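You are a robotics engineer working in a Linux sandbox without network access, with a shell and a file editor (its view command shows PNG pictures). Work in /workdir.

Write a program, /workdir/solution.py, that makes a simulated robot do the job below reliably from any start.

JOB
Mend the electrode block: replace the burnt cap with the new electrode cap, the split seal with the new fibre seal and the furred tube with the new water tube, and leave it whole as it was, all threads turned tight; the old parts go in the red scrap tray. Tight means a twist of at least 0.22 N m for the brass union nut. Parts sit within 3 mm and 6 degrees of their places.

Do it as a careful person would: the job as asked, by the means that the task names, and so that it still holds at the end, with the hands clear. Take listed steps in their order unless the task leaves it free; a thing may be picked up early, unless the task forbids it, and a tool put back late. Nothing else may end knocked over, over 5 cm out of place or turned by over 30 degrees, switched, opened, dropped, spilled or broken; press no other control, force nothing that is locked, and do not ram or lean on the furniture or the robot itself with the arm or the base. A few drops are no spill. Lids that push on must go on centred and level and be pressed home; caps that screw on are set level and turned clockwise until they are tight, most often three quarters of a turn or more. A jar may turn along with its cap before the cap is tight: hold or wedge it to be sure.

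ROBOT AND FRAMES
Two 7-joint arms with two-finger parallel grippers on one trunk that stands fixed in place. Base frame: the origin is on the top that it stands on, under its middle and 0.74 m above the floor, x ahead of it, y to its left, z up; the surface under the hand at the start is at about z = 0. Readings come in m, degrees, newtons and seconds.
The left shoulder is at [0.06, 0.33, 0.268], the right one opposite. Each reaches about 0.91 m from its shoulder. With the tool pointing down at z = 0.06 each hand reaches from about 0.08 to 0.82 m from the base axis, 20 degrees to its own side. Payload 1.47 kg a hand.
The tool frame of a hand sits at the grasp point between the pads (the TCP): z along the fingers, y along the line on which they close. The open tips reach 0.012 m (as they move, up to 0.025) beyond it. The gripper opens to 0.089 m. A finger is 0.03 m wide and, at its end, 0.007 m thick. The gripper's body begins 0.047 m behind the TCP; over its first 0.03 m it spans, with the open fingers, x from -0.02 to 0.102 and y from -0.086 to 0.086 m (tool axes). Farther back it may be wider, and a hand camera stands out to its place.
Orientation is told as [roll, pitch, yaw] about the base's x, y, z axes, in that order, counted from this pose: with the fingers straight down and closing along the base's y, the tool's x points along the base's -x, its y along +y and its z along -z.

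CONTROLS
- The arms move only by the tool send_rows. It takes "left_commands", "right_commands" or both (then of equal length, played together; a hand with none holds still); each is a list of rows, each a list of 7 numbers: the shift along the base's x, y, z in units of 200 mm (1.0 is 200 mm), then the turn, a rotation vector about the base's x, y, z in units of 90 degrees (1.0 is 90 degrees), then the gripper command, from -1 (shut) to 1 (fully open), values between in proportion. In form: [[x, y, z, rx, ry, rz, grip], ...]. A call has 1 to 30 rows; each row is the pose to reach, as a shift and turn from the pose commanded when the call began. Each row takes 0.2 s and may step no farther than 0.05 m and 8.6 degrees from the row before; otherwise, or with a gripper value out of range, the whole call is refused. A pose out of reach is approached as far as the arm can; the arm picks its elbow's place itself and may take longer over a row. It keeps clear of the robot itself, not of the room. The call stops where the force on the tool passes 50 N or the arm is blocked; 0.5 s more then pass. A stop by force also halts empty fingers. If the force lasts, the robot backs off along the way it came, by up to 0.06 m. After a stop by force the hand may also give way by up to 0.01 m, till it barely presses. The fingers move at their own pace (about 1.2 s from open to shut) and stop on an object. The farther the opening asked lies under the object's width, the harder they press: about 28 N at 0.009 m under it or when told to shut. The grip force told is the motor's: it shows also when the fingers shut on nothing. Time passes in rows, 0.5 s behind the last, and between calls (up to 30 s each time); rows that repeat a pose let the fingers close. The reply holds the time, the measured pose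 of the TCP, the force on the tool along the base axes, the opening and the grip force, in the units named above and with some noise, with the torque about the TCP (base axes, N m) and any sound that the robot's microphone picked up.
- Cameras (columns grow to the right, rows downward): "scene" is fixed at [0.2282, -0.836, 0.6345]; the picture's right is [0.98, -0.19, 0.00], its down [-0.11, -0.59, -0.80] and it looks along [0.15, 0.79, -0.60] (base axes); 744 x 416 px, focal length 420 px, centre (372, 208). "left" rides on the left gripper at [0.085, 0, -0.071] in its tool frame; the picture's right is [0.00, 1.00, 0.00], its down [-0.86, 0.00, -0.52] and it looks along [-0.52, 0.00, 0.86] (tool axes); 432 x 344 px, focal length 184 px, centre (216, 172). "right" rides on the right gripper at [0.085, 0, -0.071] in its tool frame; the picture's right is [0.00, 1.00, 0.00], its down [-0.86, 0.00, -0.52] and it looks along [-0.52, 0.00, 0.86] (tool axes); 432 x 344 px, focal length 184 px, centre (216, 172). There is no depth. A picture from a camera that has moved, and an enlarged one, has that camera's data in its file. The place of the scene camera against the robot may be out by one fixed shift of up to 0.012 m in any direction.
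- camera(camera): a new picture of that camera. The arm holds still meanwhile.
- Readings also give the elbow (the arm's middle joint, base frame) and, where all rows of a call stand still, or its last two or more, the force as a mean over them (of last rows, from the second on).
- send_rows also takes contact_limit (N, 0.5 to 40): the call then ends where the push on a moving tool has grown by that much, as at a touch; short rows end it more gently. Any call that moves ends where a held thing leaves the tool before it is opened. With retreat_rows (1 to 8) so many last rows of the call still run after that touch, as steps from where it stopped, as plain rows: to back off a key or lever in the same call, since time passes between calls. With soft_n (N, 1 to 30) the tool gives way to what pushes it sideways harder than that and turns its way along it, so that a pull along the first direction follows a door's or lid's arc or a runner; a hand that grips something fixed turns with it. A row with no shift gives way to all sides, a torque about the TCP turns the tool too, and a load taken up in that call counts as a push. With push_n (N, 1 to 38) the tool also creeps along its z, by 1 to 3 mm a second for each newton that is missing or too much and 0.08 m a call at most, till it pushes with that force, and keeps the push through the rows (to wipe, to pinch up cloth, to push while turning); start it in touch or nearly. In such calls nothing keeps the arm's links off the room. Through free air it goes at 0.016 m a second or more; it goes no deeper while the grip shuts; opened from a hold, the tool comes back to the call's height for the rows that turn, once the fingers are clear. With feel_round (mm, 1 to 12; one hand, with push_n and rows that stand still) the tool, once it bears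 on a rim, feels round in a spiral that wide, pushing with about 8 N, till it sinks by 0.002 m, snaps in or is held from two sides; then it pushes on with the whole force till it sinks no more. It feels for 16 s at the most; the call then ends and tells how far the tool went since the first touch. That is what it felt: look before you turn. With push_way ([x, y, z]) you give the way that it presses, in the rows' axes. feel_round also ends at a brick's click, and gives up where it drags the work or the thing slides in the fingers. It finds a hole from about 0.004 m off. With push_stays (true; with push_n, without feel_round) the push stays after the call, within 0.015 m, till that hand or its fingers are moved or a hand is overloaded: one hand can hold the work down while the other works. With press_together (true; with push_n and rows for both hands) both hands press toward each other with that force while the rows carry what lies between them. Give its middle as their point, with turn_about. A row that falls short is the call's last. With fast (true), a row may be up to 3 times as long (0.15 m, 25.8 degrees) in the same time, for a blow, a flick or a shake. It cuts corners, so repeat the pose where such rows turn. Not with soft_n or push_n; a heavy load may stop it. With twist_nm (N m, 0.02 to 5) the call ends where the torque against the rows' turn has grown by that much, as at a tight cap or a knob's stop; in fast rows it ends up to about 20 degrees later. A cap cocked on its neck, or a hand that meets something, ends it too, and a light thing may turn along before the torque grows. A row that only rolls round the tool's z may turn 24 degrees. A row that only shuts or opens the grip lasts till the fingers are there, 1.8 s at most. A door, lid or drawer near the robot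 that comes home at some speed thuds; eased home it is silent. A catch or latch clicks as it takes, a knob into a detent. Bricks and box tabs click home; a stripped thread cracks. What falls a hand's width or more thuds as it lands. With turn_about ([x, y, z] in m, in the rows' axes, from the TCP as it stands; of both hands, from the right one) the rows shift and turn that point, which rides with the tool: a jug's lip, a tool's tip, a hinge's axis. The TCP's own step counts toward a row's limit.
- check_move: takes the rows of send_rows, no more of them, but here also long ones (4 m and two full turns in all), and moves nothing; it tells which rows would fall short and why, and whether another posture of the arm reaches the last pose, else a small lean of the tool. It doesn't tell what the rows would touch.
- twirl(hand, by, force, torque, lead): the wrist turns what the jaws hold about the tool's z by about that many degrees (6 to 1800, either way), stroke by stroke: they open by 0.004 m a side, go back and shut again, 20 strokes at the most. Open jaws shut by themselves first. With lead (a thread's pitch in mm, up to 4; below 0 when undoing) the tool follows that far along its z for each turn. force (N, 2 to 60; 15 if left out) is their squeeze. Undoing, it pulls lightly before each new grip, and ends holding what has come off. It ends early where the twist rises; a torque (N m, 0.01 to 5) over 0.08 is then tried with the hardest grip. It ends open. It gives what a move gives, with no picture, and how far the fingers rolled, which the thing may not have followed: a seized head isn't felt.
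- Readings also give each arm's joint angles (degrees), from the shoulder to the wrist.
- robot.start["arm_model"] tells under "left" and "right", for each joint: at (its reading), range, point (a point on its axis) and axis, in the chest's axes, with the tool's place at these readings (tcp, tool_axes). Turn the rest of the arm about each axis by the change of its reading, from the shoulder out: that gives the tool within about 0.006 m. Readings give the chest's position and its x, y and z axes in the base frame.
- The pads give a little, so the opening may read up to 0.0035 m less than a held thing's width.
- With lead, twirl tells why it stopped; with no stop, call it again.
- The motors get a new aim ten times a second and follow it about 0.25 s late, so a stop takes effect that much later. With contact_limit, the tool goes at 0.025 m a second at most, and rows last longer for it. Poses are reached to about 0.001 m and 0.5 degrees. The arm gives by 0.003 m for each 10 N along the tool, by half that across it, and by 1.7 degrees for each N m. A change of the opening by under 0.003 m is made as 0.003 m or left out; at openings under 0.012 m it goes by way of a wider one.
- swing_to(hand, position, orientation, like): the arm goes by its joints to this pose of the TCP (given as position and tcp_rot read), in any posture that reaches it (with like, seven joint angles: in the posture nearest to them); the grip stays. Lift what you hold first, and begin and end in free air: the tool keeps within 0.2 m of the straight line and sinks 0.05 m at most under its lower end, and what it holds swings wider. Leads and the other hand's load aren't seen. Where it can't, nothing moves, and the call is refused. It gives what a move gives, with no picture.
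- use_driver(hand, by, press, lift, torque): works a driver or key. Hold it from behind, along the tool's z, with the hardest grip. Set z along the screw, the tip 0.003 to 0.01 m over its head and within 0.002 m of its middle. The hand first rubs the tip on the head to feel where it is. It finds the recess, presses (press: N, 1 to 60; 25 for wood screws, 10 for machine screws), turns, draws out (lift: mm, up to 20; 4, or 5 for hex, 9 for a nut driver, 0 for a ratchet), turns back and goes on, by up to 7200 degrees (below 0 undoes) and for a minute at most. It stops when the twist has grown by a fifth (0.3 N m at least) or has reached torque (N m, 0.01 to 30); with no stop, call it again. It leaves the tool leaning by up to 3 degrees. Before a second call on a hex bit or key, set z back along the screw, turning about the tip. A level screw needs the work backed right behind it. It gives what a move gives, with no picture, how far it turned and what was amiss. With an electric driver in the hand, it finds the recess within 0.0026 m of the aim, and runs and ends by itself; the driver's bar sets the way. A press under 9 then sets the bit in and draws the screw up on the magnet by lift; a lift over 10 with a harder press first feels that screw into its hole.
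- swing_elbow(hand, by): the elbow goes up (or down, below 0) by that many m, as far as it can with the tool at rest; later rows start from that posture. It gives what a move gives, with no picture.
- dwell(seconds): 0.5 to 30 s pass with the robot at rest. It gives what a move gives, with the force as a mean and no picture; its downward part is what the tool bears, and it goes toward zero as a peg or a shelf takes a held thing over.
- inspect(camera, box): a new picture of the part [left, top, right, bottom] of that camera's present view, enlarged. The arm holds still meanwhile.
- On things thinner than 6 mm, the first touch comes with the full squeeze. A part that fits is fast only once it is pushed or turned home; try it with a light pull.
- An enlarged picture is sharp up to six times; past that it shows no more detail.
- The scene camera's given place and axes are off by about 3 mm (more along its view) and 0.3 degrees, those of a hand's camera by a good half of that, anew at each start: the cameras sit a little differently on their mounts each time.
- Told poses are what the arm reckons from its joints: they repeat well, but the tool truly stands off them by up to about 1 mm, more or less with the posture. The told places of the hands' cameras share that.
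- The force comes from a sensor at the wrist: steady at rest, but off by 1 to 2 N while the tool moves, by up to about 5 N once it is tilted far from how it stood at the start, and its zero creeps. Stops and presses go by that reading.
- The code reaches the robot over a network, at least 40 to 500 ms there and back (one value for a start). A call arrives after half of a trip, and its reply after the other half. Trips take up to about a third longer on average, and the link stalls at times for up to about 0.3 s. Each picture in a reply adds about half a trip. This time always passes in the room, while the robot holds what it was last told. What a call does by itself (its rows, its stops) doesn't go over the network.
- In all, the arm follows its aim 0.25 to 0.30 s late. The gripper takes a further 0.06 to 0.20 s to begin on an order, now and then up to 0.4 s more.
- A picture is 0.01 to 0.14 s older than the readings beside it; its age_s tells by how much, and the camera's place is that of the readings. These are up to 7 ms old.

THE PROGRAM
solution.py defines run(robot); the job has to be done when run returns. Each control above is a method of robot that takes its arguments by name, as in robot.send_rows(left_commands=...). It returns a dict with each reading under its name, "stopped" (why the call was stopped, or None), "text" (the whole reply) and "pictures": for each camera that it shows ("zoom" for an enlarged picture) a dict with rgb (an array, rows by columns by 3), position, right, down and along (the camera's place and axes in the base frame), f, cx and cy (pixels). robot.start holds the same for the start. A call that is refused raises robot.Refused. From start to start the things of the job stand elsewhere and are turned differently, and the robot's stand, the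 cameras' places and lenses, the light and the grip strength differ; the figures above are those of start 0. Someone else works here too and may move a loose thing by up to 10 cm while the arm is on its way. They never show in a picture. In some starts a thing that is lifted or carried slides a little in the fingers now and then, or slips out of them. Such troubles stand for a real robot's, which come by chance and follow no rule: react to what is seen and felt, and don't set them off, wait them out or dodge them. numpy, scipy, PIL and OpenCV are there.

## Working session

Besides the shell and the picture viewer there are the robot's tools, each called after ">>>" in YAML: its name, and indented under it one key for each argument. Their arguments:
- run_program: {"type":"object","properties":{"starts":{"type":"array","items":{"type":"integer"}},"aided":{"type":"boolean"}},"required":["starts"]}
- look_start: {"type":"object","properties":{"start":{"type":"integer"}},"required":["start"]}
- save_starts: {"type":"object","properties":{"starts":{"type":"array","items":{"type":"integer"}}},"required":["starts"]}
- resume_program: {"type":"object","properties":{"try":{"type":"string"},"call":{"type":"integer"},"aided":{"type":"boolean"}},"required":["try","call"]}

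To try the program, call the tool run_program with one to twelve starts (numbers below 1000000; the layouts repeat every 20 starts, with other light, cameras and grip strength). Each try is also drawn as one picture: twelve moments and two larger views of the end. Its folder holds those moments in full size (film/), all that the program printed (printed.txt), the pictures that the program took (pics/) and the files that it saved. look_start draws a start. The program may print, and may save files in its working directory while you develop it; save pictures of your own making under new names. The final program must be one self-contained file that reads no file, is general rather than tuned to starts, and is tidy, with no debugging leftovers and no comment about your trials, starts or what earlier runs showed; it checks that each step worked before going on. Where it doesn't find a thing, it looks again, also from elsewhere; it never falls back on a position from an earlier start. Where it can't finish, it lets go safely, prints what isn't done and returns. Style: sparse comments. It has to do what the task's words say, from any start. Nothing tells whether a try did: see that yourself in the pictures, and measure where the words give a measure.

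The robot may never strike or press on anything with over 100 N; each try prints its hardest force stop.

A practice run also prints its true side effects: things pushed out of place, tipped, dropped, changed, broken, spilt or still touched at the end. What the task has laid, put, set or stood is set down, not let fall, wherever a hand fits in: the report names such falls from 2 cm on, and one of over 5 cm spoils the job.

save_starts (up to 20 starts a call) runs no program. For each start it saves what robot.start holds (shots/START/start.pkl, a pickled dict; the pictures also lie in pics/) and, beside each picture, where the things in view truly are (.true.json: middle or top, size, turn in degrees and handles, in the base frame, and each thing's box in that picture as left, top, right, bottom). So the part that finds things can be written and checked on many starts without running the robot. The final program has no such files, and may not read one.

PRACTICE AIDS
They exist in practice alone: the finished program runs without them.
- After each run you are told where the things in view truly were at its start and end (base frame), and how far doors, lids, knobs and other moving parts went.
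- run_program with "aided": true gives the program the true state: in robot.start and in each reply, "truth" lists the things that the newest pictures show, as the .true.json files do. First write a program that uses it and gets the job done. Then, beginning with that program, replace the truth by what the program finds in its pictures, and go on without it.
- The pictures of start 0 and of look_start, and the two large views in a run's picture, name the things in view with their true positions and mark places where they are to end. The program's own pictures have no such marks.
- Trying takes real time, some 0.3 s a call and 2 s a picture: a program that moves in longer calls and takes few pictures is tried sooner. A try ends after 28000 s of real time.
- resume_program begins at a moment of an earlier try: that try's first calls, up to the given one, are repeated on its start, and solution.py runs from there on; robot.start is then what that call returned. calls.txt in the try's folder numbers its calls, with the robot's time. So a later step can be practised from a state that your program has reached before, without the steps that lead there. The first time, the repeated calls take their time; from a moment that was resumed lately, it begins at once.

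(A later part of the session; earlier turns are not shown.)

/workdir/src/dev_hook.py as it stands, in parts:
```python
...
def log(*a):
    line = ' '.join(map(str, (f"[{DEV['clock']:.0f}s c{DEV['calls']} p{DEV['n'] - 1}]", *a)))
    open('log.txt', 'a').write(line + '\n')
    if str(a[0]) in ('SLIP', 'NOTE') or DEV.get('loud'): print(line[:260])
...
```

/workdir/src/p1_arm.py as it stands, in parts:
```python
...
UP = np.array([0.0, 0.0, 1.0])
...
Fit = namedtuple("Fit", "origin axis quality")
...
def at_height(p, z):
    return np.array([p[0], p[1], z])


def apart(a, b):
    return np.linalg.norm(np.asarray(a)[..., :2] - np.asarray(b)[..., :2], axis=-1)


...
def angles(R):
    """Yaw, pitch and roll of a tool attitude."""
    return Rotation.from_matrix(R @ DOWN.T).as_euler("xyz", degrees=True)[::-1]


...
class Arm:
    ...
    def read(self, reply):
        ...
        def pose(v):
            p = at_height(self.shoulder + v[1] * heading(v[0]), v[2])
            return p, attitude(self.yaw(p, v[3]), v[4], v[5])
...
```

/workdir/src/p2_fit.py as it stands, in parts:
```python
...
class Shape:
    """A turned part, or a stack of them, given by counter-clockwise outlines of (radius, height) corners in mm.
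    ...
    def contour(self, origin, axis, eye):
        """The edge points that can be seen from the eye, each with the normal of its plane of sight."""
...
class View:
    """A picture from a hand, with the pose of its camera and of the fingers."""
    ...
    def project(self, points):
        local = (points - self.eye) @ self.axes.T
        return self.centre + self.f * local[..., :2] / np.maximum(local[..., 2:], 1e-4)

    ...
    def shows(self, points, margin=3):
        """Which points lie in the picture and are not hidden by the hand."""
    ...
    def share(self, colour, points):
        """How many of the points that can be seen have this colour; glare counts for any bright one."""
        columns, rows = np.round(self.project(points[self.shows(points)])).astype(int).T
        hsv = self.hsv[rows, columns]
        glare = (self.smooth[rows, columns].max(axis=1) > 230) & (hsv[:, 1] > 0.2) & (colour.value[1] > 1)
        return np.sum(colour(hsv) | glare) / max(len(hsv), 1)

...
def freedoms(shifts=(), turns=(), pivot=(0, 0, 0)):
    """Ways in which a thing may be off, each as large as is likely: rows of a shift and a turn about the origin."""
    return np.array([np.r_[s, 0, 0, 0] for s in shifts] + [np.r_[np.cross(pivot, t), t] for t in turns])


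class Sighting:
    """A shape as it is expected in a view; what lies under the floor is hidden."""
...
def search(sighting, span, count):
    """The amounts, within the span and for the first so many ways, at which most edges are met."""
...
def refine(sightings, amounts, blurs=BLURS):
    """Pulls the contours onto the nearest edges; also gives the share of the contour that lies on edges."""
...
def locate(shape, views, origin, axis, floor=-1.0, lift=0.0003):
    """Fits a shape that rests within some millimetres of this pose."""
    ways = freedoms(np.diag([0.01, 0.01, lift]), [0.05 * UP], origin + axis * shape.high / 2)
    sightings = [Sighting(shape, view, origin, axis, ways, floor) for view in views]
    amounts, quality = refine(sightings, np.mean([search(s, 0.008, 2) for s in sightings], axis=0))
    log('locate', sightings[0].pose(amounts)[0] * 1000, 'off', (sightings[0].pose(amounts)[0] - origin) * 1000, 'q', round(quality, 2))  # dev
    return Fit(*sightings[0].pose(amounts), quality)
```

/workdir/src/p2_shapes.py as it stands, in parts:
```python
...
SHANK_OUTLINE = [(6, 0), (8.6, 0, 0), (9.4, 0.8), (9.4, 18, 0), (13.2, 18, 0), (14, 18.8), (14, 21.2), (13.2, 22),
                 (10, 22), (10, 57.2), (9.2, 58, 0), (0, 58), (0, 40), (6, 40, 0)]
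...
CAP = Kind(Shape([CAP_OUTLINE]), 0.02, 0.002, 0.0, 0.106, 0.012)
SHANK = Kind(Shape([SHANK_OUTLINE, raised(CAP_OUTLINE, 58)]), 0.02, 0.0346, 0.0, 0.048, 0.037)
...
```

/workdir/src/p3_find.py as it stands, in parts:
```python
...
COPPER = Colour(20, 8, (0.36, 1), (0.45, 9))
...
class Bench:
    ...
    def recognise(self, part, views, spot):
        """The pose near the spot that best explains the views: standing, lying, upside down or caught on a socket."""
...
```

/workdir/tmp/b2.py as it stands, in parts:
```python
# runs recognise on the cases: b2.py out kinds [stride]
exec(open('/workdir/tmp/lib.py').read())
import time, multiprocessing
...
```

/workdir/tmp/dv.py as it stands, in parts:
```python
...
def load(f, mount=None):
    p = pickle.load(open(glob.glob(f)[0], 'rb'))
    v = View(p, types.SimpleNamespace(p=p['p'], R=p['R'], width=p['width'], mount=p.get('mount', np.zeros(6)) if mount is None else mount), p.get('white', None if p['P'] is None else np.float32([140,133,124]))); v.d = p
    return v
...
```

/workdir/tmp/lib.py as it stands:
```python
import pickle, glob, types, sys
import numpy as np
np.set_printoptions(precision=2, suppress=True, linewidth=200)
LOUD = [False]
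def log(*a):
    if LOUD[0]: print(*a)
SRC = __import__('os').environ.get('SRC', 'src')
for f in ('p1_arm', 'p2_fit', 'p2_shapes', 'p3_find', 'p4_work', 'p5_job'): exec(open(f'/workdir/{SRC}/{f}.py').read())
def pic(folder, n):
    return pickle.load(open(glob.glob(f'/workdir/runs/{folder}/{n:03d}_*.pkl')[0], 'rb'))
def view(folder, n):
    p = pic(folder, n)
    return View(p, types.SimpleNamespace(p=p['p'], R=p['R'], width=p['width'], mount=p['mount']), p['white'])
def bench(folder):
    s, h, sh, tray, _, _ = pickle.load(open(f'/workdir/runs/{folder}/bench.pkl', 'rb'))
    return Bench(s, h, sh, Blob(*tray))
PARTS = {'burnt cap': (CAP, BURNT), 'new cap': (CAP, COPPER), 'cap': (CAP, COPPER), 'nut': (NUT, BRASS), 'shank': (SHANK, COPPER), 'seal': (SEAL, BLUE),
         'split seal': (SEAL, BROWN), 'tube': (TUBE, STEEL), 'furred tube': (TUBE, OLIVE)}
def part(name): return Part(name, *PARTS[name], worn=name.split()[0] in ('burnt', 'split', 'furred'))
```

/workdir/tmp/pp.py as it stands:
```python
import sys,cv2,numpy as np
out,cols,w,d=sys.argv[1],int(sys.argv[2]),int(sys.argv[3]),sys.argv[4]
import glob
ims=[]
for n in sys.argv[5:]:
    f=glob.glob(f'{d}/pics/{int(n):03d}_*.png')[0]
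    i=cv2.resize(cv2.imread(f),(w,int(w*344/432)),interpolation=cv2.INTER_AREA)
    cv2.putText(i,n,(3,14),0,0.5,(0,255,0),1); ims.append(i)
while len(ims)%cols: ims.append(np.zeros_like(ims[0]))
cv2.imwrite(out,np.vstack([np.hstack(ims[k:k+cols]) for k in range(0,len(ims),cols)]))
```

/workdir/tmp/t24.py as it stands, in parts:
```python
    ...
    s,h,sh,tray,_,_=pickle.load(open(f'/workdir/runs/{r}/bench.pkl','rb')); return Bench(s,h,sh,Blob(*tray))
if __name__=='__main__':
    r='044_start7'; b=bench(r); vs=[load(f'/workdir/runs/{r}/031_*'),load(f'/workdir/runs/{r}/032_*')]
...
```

```bash
cd /workdir; cat runs/075_start83/pics/390_zoom.json; echo; ls runs/075_start83/pics | head -12 | tr '\n' ' '; grep -n "regard" runs/076_start83/log.txt | cut -c1-220; grep -h "regard shank" runs/0[67]*/log.txt | sed 's/.* q //' | awk '{gsub(/[\[\]]/,""); m=0; for(i=1;i<=NF;i++) if($i>m) m=$i; print m}' | sort -n | awk '{a[NR]=$1} END{print NR; for(i=1;i<=14;i++) printf "%s ", a[i]; print "median", a[int(NR/2)]}'
```

```text
{"position": [0.3326, -0.0862, 0.2284], "right": [-0.6189, 0.7854, -0.0017], "down": [0.6732, 0.5316, 0.5141], "along": [0.4047, 0.317, -0.8577], "f": 410.3, "cx": 219.4, "cy": 93.8, "age_s": 0.046}
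000_left.json 000_left.png 000_right.json 000_right.png 000_scene.json 000_scene.png 004_left.json 004_left.png 006_left.json 006_left.png 009_left.json 009_left.png 21:[112s c63 p22] regard new cap was [ 0.25  0.   27.3 ] [-0.1 -0. ] seen [-0.22  1.16 27.01] [ 0.5  -0.11] q [0.92 0.41 0.42 0.26 0.84 0.18]
40:[210s c108 p29] regard shank was [-0.11  0.   59.99] [-0.2 -0. ] seen [-0.22  0.55 60.38] [-0.85  0.4 ] q [0.61 0.56 0.22 0.15 0.53 0.48]
57:[282s c147 p37] regard seal was [-0.22  0.   24.33] [-8.47  0.  ] seen [-0.43  0.94 23.68] [-8.16 -0.02] q [0.86 0.81 0.31 0.19 0.78 0.73]
67:[307s c163 p41] regard shank was [-0.64  0.   60.56] [ 0.2 -0. ] seen [-0.32  1.39 60.6 ] [-0.32  0.33] q [0.55 0.22 0.15 0.09 0.48 0.3 ]
73:[328s c175 p43] regard nut was [-0.07  0.   34.42] [-0.4  0. ] seen [-0.88  1.34 34.54] [-0.21  0.23] q [0.91 0.86 0.11 0.09 0.83 0.78]
95:[490s c255 p50] regard shank was [ 0.31  0.   60.79] [-0.2 -0. ] seen [ 0.77  0.62 61.18] [-1.02  0.44] q [0.63 0.58 0.33 0.32 0.54 0.48]
107:[554s c291 p56] regard tube was [-0.04  0.   63.14] [ 0.1 -0. ] seen [ 0.33  1.35 64.1 ] [-0.38 -0.05] q [0.83 0.78 0.61 0.53 0.75 0.67]
117:[601s c312 p60] regard shank was [ 1.    0.   59.43] [-0.3 -0. ] seen [ 1.35  1.28 61.55] [-0.89  0.16] q [0.57 0.52 0.31 0.29 0.48 0.43]
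123:[623s c324 p62] regard nut was [ 0.07 -0.   34.43] [-0.1  0. ] seen [-1.04  1.02 34.29] [-0.03  0.21] q [0.89 0.84 0.15 0.1  0.82 0.77]
115
0.43 0.48 0.49 0.49 0.49 0.49 0.49 0.49 0.49 0.5 0.5 0.5 0.5 0.5 median 0.57
```

```bash
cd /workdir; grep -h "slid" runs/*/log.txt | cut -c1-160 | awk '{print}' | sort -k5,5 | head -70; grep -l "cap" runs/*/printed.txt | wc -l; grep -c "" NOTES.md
```

```text
[1190s c566 p119] NOTE slid nut [-7.93  0.74 14.61] [25.81 -0.03] 0.52
[140s c77 p25] NOTE slid new cap [ 1.69  1.18 -2.74] [-24.92  -0.15] 0.87
[149s c85 p26] NOTE slid new cap [-3.48  0.86  3.43] [-0.35 -0.22] 0.5
[180s c107 p34] NOTE slid new cap [ 5.19 -0.83  2.07] [-7.51  0.16] 0.55
[234s c128 p38] NOTE slid new cap [ 0.91 -0.2  -2.94] [15.6  -0.06] 0.44
[242s c127 p34] NOTE slid shank [-1.34 -0.69 16.64] [1.6  0.61] 0.41
[252s c128 p36] NOTE slid new cap [ 3.93 -0.45  1.35] [-23.91   0.24] 0.5
[281s c147 p38] NOTE slid new cap [-0.55 -0.09 -2.96] [-5.05  0.24] 0.42
[301s c163 p41] NOTE slid shank [ 1.01  0.03 14.58] [-0.7  0.8] 0.55
[306s c157 p39] NOTE slid new cap [-5.61  0.14 -1.61] [-4.46  0.31] 0.4
[331s c174 p43] NOTE slid nut [-0.09  0.54  2.71] [-0.03 -0.09] 0.89
[339s c173 p44] NOTE slid shank [ 0.52  0.36 -0.02] [-0.57  0.37] 0.36
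[362s c204 p49] NOTE slid nut [-0.14 -0.46  3.18] [-0.1  -0.12] 0.84
[372s c185 p43] NOTE slid seal [10.61  0.28 -0.96] [ 0.47 -0.16] 0.58
[377s c204 p46] NOTE slid nut [-2.08  0.98  1.14] [0.3  0.14] 0.82
[392s c216 p51] NOTE slid shank [-0.05  0.05 -0.16] [-0.39 -0.11] 0.44
[437s c251 p62] NOTE slid shank [0.89 1.32 2.1 ] [-1.02 -0.08] 0.62
[533s c273 p53] NOTE slid shank [-0.83  0.32  2.67] [-1.53  0.54] 0.55
[559s c310 p58] NOTE slid tube [ 3.22 -0.26 -0.53] [-4.18  0.18] 0.76
[573s c325 p63] NOTE slid tube [-2.78 -0.3   2.19] [-0.28  0.67] 0.7
[609s c332 p60] NOTE slid shank [ 0.22  0.02 -0.02] [-0.03  0.02] 0.43
[614s c320 p63] NOTE slid nut [ 0.04 -0.53  4.02] [1.55 0.45] 0.91
[653s c359 p121] NOTE slid new cap [ 1.26 -0.65  3.01] [-21.55  -0.04] 0.76
[816s c422 p131] NOTE slid new cap [-2.5  -0.39  2.65] [-19.24  -0.07] 0.62
[932s c428 p103] NOTE slid shank [-0.12 -0.14  3.41] [-0.35 -0.16] 0.5
[977s c509 p120] NOTE slid tube [ 5.03  0.06 -1.45] [-3.68 -0.  ] 0.62
68
69
```

```bash
cd /workdir; cat > tmp/c1.py <<'E'
exec(open('/workdir/tmp/lib.py').read())
import json
def fromfile(d, n, like):
    j = json.load(open(f'{d}/pics/{n:03d}_zoom.json')); rgb = cv2.imread(f'{d}/pics/{n:03d}_zoom.png')[..., ::-1].copy()
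    A = np.array([like[k] for k in ('right', 'down', 'along')]) @ like['R']
    B = np.array([j[k] for k in ('right', 'down', 'along')])
    R = Rotation.from_matrix(B.T @ A).as_matrix()
    p = np.array(j['position']) - R @ (like['R'].T @ (np.array(like['position']) - like['p']))
    return dict(j, rgb=rgb, position=np.array(j['position']), p=p, R=R, width=like['width'], mount=like['mount'], white=like['white'], grasp=like['grasp'])
def mk(p): return View(p, types.SimpleNamespace(p=p['p'], R=p['R'], width=p['width'], mount=p['mount']), p['white'])
def held(shape, view, origin, axis, most, p, R, stop=True):
    x, y, z = R.T
    guesses = [(0, 0.0005), (0.004, 0.0005), (0.008, 0.0005), (0.012, 0.0005), (0, 0.004), (0.006, 0.004)]
    guesses += [(slid, 0.0005) for slid in np.arange(0.016, most, 0.004)]
    fits = []
    for slid, loose in guesses:
        if stop and slid > 0.012 and max(fit.quality for fit in fits) > 0.45: break
        ways = freedoms([0.003 * UP, loose * x, 0.0005 * y], [0.05 * y, 0.01 * x], p + 0.016 * z)
        sighting = Sighting(shape, view, origin - UP * slid, axis, ways[[0, 3, 1, 2, 4]])
        try: amounts, quality = refine([sighting], search(sighting, 0.003, 2 if loose < 0.001 else 3))
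        except Trouble: fits.append(Fit(origin, axis, 0)); continue
        fits.append(Fit(*sighting.pose(amounts), quality - 0.05 * (slid > 0) - 0.08 * (loose > 0.001)))
    return fits
def report(name, p):
    v = mk(p); o, a = p['p'] + p['R'] @ p['grasp'][0], p['R'] @ p['grasp'][1]
    s = held(SHANK.shape, v, o, a, 0.0454, p['p'], p['R']); c = held(CAP.shape, v, o + a * .058, a, 0.0454, p['p'], p['R'], False)
    bs, bc = max(s, key=lambda f: f.quality), max(c, key=lambda f: f.quality)
    print(name, 'shank', round(bs.quality, 2), round((o - bs.origin)[2] * 1000), 'cap', round(bc.quality, 2), round((o + a * .058 - bc.origin)[2] * 1000), flush=True)
    return s, c
if __name__ == '__main__':
    like = pic('076_start83', 60)
    s, c = report('390', fromfile('runs/075_start83', 390, like)); print(np.array([f.quality for f in s]), np.array([f.quality for f in c]))
    for f in sorted(glob.glob('runs/0[67]*/*_regard.pkl'))[::2]:
        p = pickle.load(open(f, 'rb'))
        if p['held'] == 'shank' and 'white' in p: report(f[5:], p)
E
time python3 tmp/c1.py | awk '{print}' | cut -c1-200 > tmp/c1.out; head -2 tmp/c1.out; tail -n +3 tmp/c1.out | awk '{printf "%s/%s:%s/%s  ", $3,$4,$6,$7}'
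```

```text
390 shank 0.16 -3 cap 0.29 20
[0.16 0.08 0.09 0.08 0.07 0.02 0.07 0.1  0.09 0.07 0.07 0.09 0.09 0.08] [0.16 0.12 0.12 0.21 0.13 0.13 0.28 0.29 0.16 0.15 0.13 0.11 0.15 0.16]
0.58/0:0.81/0  0.56/0:0.82/0  0.57/0:0.74/0  0.58/0:0.81/0  0.58/0:0.86/-1  0.6/0:0.88/0  0.6/0:0.81/0  0.57/0:0.83/0  0.5/3:0.71/4  0.65/1:0.4/0  0.51/1:0.77/1  0.57/0:0.87/0  0.56/-1:0.77/-1  0.49/0:0.77/0  0.55/0:0.83/0  0.63/0:0.79/0  0.55/0:0.83/1  0.56/1:0.81/1  0.61/1:0.81/1  0.55/0:0.69/1  0.61/0:0.72/0  0.55/0:0.75/0  0.5/0:0.81/0  0.53/0:0.76/0  0.56/0:0.75/0  0.52/1:0.62/1  0.58/-1:0.77/0  0.53/0:0.76/0  0.61/0:0.82/0  0.51/0:0.81/0  0.6/1:0.79/2  0.61/2:0.46/0  0.58/0:0.81/0  0.59/0:0.81/1  0.59/0:0.81/0  0.53/-1:0.76/0  0.56/0:0.79/0  0.58/0:0.78/0  0.59/1:0.81/1  0.49/0:0.81/1  0.57/0:0.69/1  0.5/0:0.8/0  0.62/0:0.81/0  0.59/0:0.81/0  0.59/1:0.77/1  0.55/1:0.75/1  0.61/0:0.83/0  0.6/-1:0.9/0  0.53/0:0.78/1  0.53/-1:0.83/0  0.53/-1:0.82/-1  0.62/0:0.77/0  0.49/1:0.81/1  0.5/0:0.75/0  0.53/-1:0.77/0  0.58/0:0.71/0  0.58/-1:0.77/0  0.6/1:0.79/1  0.58/0:0.86/0  0.56/0:0.77/1  0.53/0:0.73/0  
real	0m50.106s
user	1m8.802s
sys	0m1.983s
```

```bash
cd /workdir; cat > tmp/c2.py <<'E'
__name__='x'
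exec(open('/workdir/tmp/c1.py').read())
like = pic('076_start83', 60); p = fromfile('runs/075_start83', 390, like); v = mk(p)
o, a = p['p'] + p['R'] @ p['grasp'][0], p['R'] @ p['grasp'][1]
print(p['p'], angles(p['R']), like['p'], like['mount'])
im = cv2.resize(v.rgb[..., ::-1], None, fx=2, fy=2); ims=[im.copy()]
c = held(CAP.shape, v, o + a * .058, a, 0.0454, p['p'], p['R'], False); f = max(c, key=lambda f: f.quality)
pts = CAP.shape.contour(f.origin, f.axis, v.eye)[0]
for q in v.project(pts[v.shows(pts)]): cv2.circle(im, (int(q[0]*2+.5), int(q[1]*2+.5)), 1, (0,255,0), -1)
cv2.imwrite('tmp/a.png', np.hstack([ims[0], im])); print(p['R'].T @ (f.origin - p['p']) * 1000, p['R'].T @ f.axis)
E
python3 tmp/c2.py
```

```text
[ 0.4  -0.03  0.16] [38.19  0.29 -0.05] [ 0.4  -0.03  0.16] [ 0.    0.   -0.01  0.    0.   -0.  ]
[ 0.71  0.62 21.4 ] [-0.01  0.   -1.  ]
```

View /workdir/tmp/a.png

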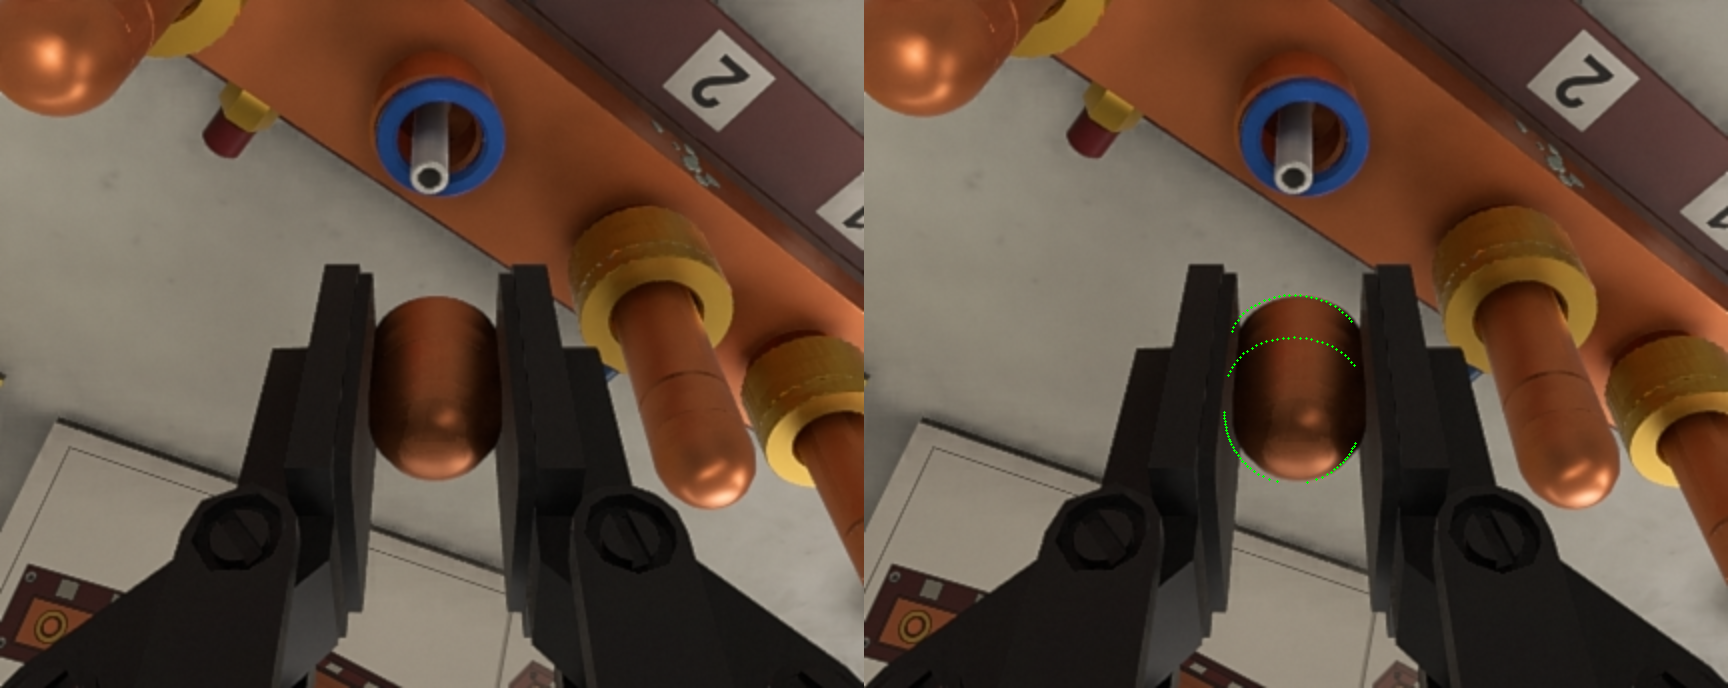

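```bash
cd /workdir; ls runs/076_start83/*.pkl | sed -n 16,26p | tr '\n' ' '; echo; python3 - <<'E'
import glob,re,collections
c=collections.Counter(); z=collections.defaultdict(list)
for f in glob.glob('runs/0[67]*/moves.txt'):
    for l in open(f):
        if 'feel<insert' in l or '<feel<insert' in l:
            c[('touch' if re.search(r'\] \S',l.rsplit(' j ',1)[1]) else 'none')]+=1
            if not re.search(r'\] \S',l.rsplit(' j ',1)[1]): print(f, l[:200].strip())
for f in glob.glob('runs/0[67]*/log.txt'):
    for l in open(f):
        m=re.search(r'insert (.*) None \[(.*)\]',l)
        if m: z[m[1]].append(float(m[2].split()[2]))
print(c)
for k,v in z.items(): print(k,len(v),sorted(v)[:5])
E
python3 tmp/pp.py tmp/a.png 4 400 runs/075_start83 492 494 502 504 518 520 558 560
```

```text
runs/076_start83/015_both_sides.pkl runs/076_start83/016_both_sides.pkl runs/076_start83/017_both_sides.pkl runs/076_start83/018_both_sides.pkl runs/076_start83/019_both_sides.pkl runs/076_start83/020_both_sides.pkl runs/076_start83/021_confirm.pkl runs/076_start83/022_regard.pkl runs/076_start83/023_confirm.pkl runs/076_start83/024_find_rack.pkl runs/076_start83/025_both_sides.pkl 
Counter()
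new cap 40 [0.66, 0.85, 1.07, 1.15, 1.2]
shank 115 [-1.18, -1.07, -1.05, -0.9, -0.71]
seal 36 [-1.98, -1.79, -1.68, -1.55, -1.5]
nut 51 [-3.87, -2.03, -1.54, -1.46, -1.44]
tube 26 [-0.93, -0.58, -0.55, -0.35, -0.32]
```

View /workdir/tmp/a.png

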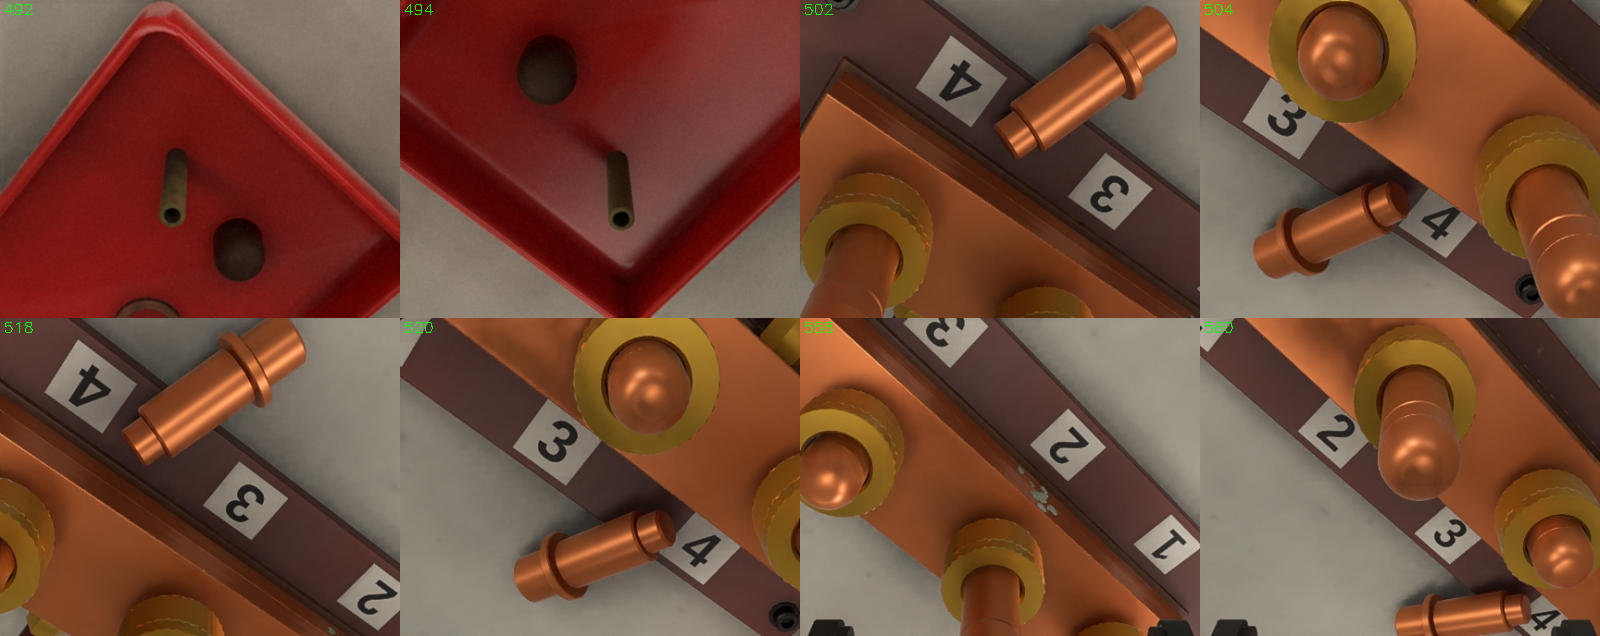

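```bash
cd /workdir; cat > tmp/c3.py <<'E'
__name__='x'
exec(open('/workdir/tmp/c1.py').read())
BARE = Shape([SHANK_OUTLINE[:11] + [(7.3, 58, 0), (7.3, 66.2), (6.5, 67), (0, 67), (0, 40), (6, 40, 0)]])
b = bench('076_start83')
L, Rr = pic('076_start83', 60), pic('076_start83', 7)
print(L['side'], Rr['side'], Rr['mount'])
for k in range(100):
    try: q = pic('076_start83', k)
    except IndexError: break
    if q['side'] == 'right': Rr = q
for pair in ((502, 504), (518, 520)):
  for like in (L, Rr):
    vs = [mk(dict(fromfile('runs/075_start83', n, like), width=.06)) for n in pair]
    for shape in (SHANK.shape, BARE):
        s = part('shank'); s.shape = shape
        fit = b.recognise(s, vs, np.array([.335, -.07, .014]))
        print(pair, like['side'], shape.high, fit and (fit.origin * 1000, fit.axis, round(fit.quality, 2)))
        if fit and shape is BARE:
            ims = []
            for v in vs:
                im = cv2.resize(v.rgb[..., ::-1], None, fx=2, fy=2); pts = shape.contour(fit.origin, fit.axis, v.eye)[0]
                for q in v.project(pts): cv2.circle(im, (int(q[0]*2+.5), int(q[1]*2+.5)), 1, (0,255,0), -1)
                ims.append(im)
            cv2.imwrite('tmp/a.png', np.hstack(ims))
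E
time python3 tmp/c3.py; grep -h "insert" runs/076_start83/moves.txt | head -3 | cut -c1-330
```

```text
left right [0. 0. 0. 0. 0. 0.]
(502, 504) left 0.08 (array([299.34, -59.24,   8.09]), array([ 0.9 , -0.35,  0.28]), np.float64(0.74))
(502, 504) left 0.067 (array([299.36, -59.22,   7.86]), array([ 0.89, -0.34,  0.29]), np.float64(0.86))
(502, 504) right 0.08 (array([300.14, -59.28,   8.27]), array([ 0.89, -0.35,  0.28]), np.float64(0.73))
(502, 504) right 0.067 (array([300.13, -59.32,   7.83]), array([ 0.89, -0.34,  0.29]), np.float64(0.84))
(518, 520) left 0.08 (array([299.66, -59.39,   7.95]), array([ 0.9 , -0.35,  0.28]), np.float64(0.75))
(518, 520) left 0.067 (array([299.6 , -59.39,   7.77]), array([ 0.89, -0.34,  0.29]), np.float64(0.87))
(518, 520) right 0.08 None
(518, 520) right 0.067 (array([300.05, -59.35,   7.48]), array([ 0.89, -0.34,  0.29]), np.float64(0.81))
67 118.0 l send<press<insert<fit_cap (8, ([0., 0., 0.])) {'push_n': 8, 'push_way': [0, 0, -1], 'soft_n': 1} -> [400.7 104.7 133.8] [ 0.1 -0.2 26.4] F [-2.2  0.7  8.8] w 0.0197 27.3 j [  17   -4   17  138    1   46 -121] 
68 119.8 l send<jaws<let_go<insert (1, ([0., 0., 0.])) {} -> [400.3 104.8 133.9] [ 0.2 -0.2 26.5] F [-0.1 -0.1  0.3] w 0.0317 0.0 j [  17   -4   17  138    1   46 -121] 
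112 216.0 l send<jaws<let_go<insert (1, ([0., 0., 0.])) {} -> [459.1 324.9  66.6] [ 0.1 -0.4 59. ] F [-0.2  0.   0.1] w 0.0319 0.1 j [  40    4  -38  143    4   33 -123] 
real	0m39.361s
user	0m38.282s
sys	0m1.276s
```

View /workdir/tmp/a.png

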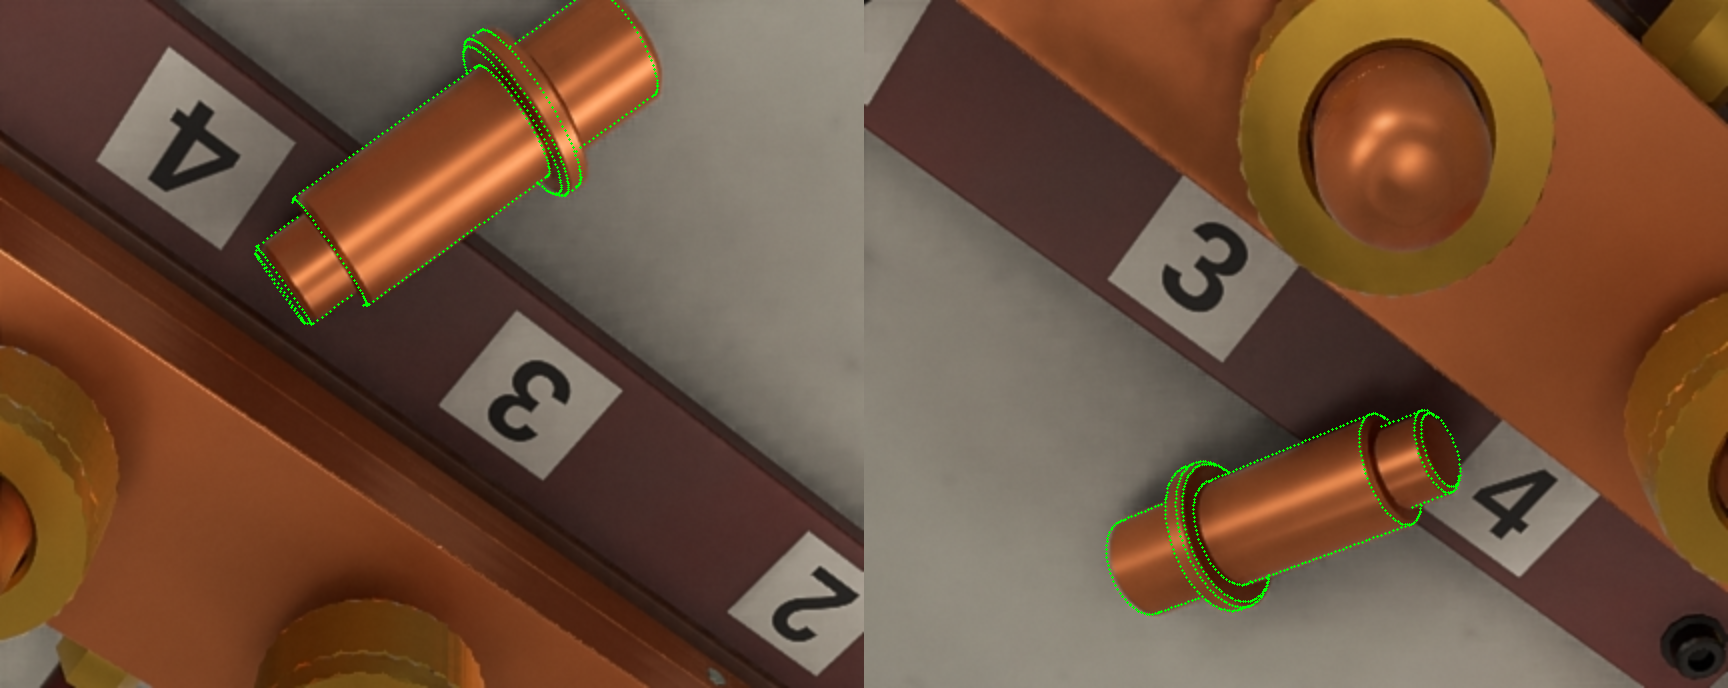

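```bash
cd /workdir; cat > tmp/c4.py <<'E'
exec(open('/workdir/tmp/lib.py').read())
import re, os
BARE = Shape([SHANK_OUTLINE[:11] + [(7.3, 58, 0), (7.3, 66.2), (6.5, 67), (0, 67), (0, 40), (6, 40, 0)]])
out=[]
for d in sorted(glob.glob('runs/07[1-6]*'))[:24]:
    if not os.path.exists(d + '/bench.pkl'): continue
    f = d[5:]; fs = sorted(glob.glob(d + '/*.pkl')); b = bench(f)
    names = [x.split('/')[-1][4:-4] for x in fs]
    try: k = names.index('regard')
    except ValueError: continue
    ks = [i for i in range(k) if names[i] == 'both_sides' and abs(pic(f, i)['p'][2] - .165) < .003 and apart(pic(f, i)['p'], b.sockets[0]) < .012 and pic(f, i)['side'] == 'left'][-2:]
    for i in ks:
        v = view(f, i); s = at_height(v.hand[0], 0)
        fit = locate(CAP.shape, [v], s + UP * .106, UP, .061)
        body = CAP.shape.body(fit.origin, UP)
        out.append(f'{fit.quality:.2f}/{v.share(COPPER, body):.1f}/{apart(fit.origin, s)*1000:.0f}')
print(' '.join(out))
q = {'shank': [], 'cap': []}
for f in glob.glob('runs/0[67]*/log.txt'):
    L = open(f).read().split('\n')
    for a, c in zip(L, L[1:]):
        m = re.search(r'locate \[(.*?)\].* q ([\d.]+)', a); n = re.search(r'colour (shank|cap) ([\d.]+)', c)
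        if m and n and float(m[1].split()[2]) > 45: q[n[1]].append((float(m[2]), float(n[2])))
for k, v in q.items(): print(k, len(v), sorted(v)[:10], min(c for _, c in v))
E
python3 tmp/c4.py
```

```text
0.19/0.7/8 0.22/0.5/2 0.24/0.7/7 0.22/0.6/1 0.28/0.7/7 0.19/0.4/2 0.22/0.7/7 0.30/0.6/2 0.22/0.8/7 0.24/0.4/2 0.19/0.8/7 0.24/0.5/1 0.16/0.3/4 0.19/0.7/2 0.21/0.7/7 0.25/0.5/2 0.24/0.7/6 0.24/0.5/1 0.17/0.7/7 0.28/0.7/1 0.22/0.7/8 0.23/0.5/2 0.23/0.7/8 0.30/0.7/1 0.17/0.7/7 0.22/0.5/1 0.19/0.3/3 0.28/0.7/3 0.27/0.7/7 0.26/0.6/4
shank 64 [(0.17, 0.23), (0.42, 1.0), (0.44, 1.0), (0.45, 1.0), (0.46, 1.0), (0.46, 1.0), (0.47, 0.99), (0.48, 1.0), (0.49, 1.0), (0.49, 1.0)] 0.23
cap 88 [(0.63, 1.0), (0.66, 0.99), (0.66, 1.0), (0.66, 1.0), (0.67, 1.0), (0.68, 0.98), (0.68, 1.0), (0.68, 1.0), (0.68, 1.0), (0.69, 0.98)] 0.96
```

```bash
cd /workdir; python3 - <<'E'
import glob,re,collections
q=collections.defaultdict(list)
for f in glob.glob('runs/0[67]*/log.txt'):
    L = open(f).read().split('\n')
    for a, c in zip(L, L[1:]):
        m = re.search(r'locate \[(.*?)\].* q ([\d.]+)', a); n = re.search(r'colour (.*) ([\d.]+)$', c)
        if m and n:
            p=list(map(float,m[1].split()))
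            if p[2]>29 and abs(p[0]-400)<60 and abs(p[1])<150: q[n[1]].append(float(m[2]))
for k,v in q.items(): print(k,len(v),sorted(v)[:12])
E
cat tmp/e10.py
```

```text
nut 97 [0.17, 0.2, 0.23, 0.23, 0.25, 0.26, 0.47, 0.49, 0.49, 0.49, 0.49, 0.49]
shank 57 [0.17, 0.42, 0.45, 0.46, 0.46, 0.47, 0.48, 0.49, 0.49, 0.49, 0.49, 0.5]
split seal 26 [0.66, 0.66, 0.67, 0.67, 0.67, 0.68, 0.68, 0.68, 0.69, 0.69, 0.69, 0.69]
tube 63 [0.19, 0.25, 0.28, 0.29, 0.29, 0.32, 0.33, 0.33, 0.36, 0.42, 0.52, 0.56]
seal 61 [0.34, 0.34, 0.41, 0.43, 0.43, 0.44, 0.46, 0.47, 0.47, 0.49, 0.5, 0.52]
furred tube 29 [0.23, 0.24, 0.33, 0.34, 0.65, 0.69, 0.69, 0.74, 0.74, 0.74, 0.75, 0.75]
cap 65 [0.66, 0.66, 0.67, 0.68, 0.68, 0.69, 0.69, 0.7, 0.7, 0.7, 0.71, 0.71]
burnt cap 22 [0.64, 0.66, 0.69, 0.69, 0.69, 0.7, 0.72, 0.73, 0.73, 0.74, 0.74, 0.75]
new cap 24 [0.18, 0.23, 0.24, 0.64, 0.66, 0.68, 0.69, 0.7, 0.72, 0.72, 0.72, 0.73]

# own drops: opens the fingers at a random row of some carries
_follow = Arm.follow
DROPS = dict(rng=None, seen=set(), count=0)
def follow(self, poses, **options):
    part = self.held
    if DROPS['rng'] is None: DROPS['rng'] = np.random.default_rng(int(self.first_view.rgb.sum()) + SEED)
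    rng, job = DROPS['rng'], DROPS['job']
    key = part and (part.name, job.unfinished, DROPS['leg'])
    if part and len(poses) > 7 and not options and key not in DROPS['seen']:
        DROPS['seen'].add(key)
        if rng.random() < CHANCE.get(part.name, 0.5):
            k = int(rng.integers(2, len(poses) - 1))
            _follow(self, poses[:k - 1])
            self.held, self.opening = None, part.width + 0.012
            _follow(self, poses[k - 1:k + 1])
            self.jaws(0)
            raise Slipped(f"own drop of the {part.name}")
    return _follow(self, poses, **options)
Arm.follow = follow
_transfer = Worker.transfer
def transfer(self, part, arm, deliver):
    DROPS['leg'] = DROPS.get('leg', 0) + 1
    _transfer(self, part, arm, deliver)
Worker.transfer = transfer
_init = Job.__init__
def init(self, robot): DROPS['job'] = self; _init(self, robot)
Job.__init__ = init
_grip = Worker.grip
def grip(self, part, R):
    if part.axis[2] < 0.8: log('NOTE', 'take', part.name, (part.middle() * 1000).round(), part.axis, angles(R).round())
    _grip(self, part, R)
Worker.grip = grip
CHANCE = {'nut': 0.3, 'shank': 0.3, 'tube': 0.7, 'seal': 0.7, 'new cap': 0.7}
SEED = 6
```

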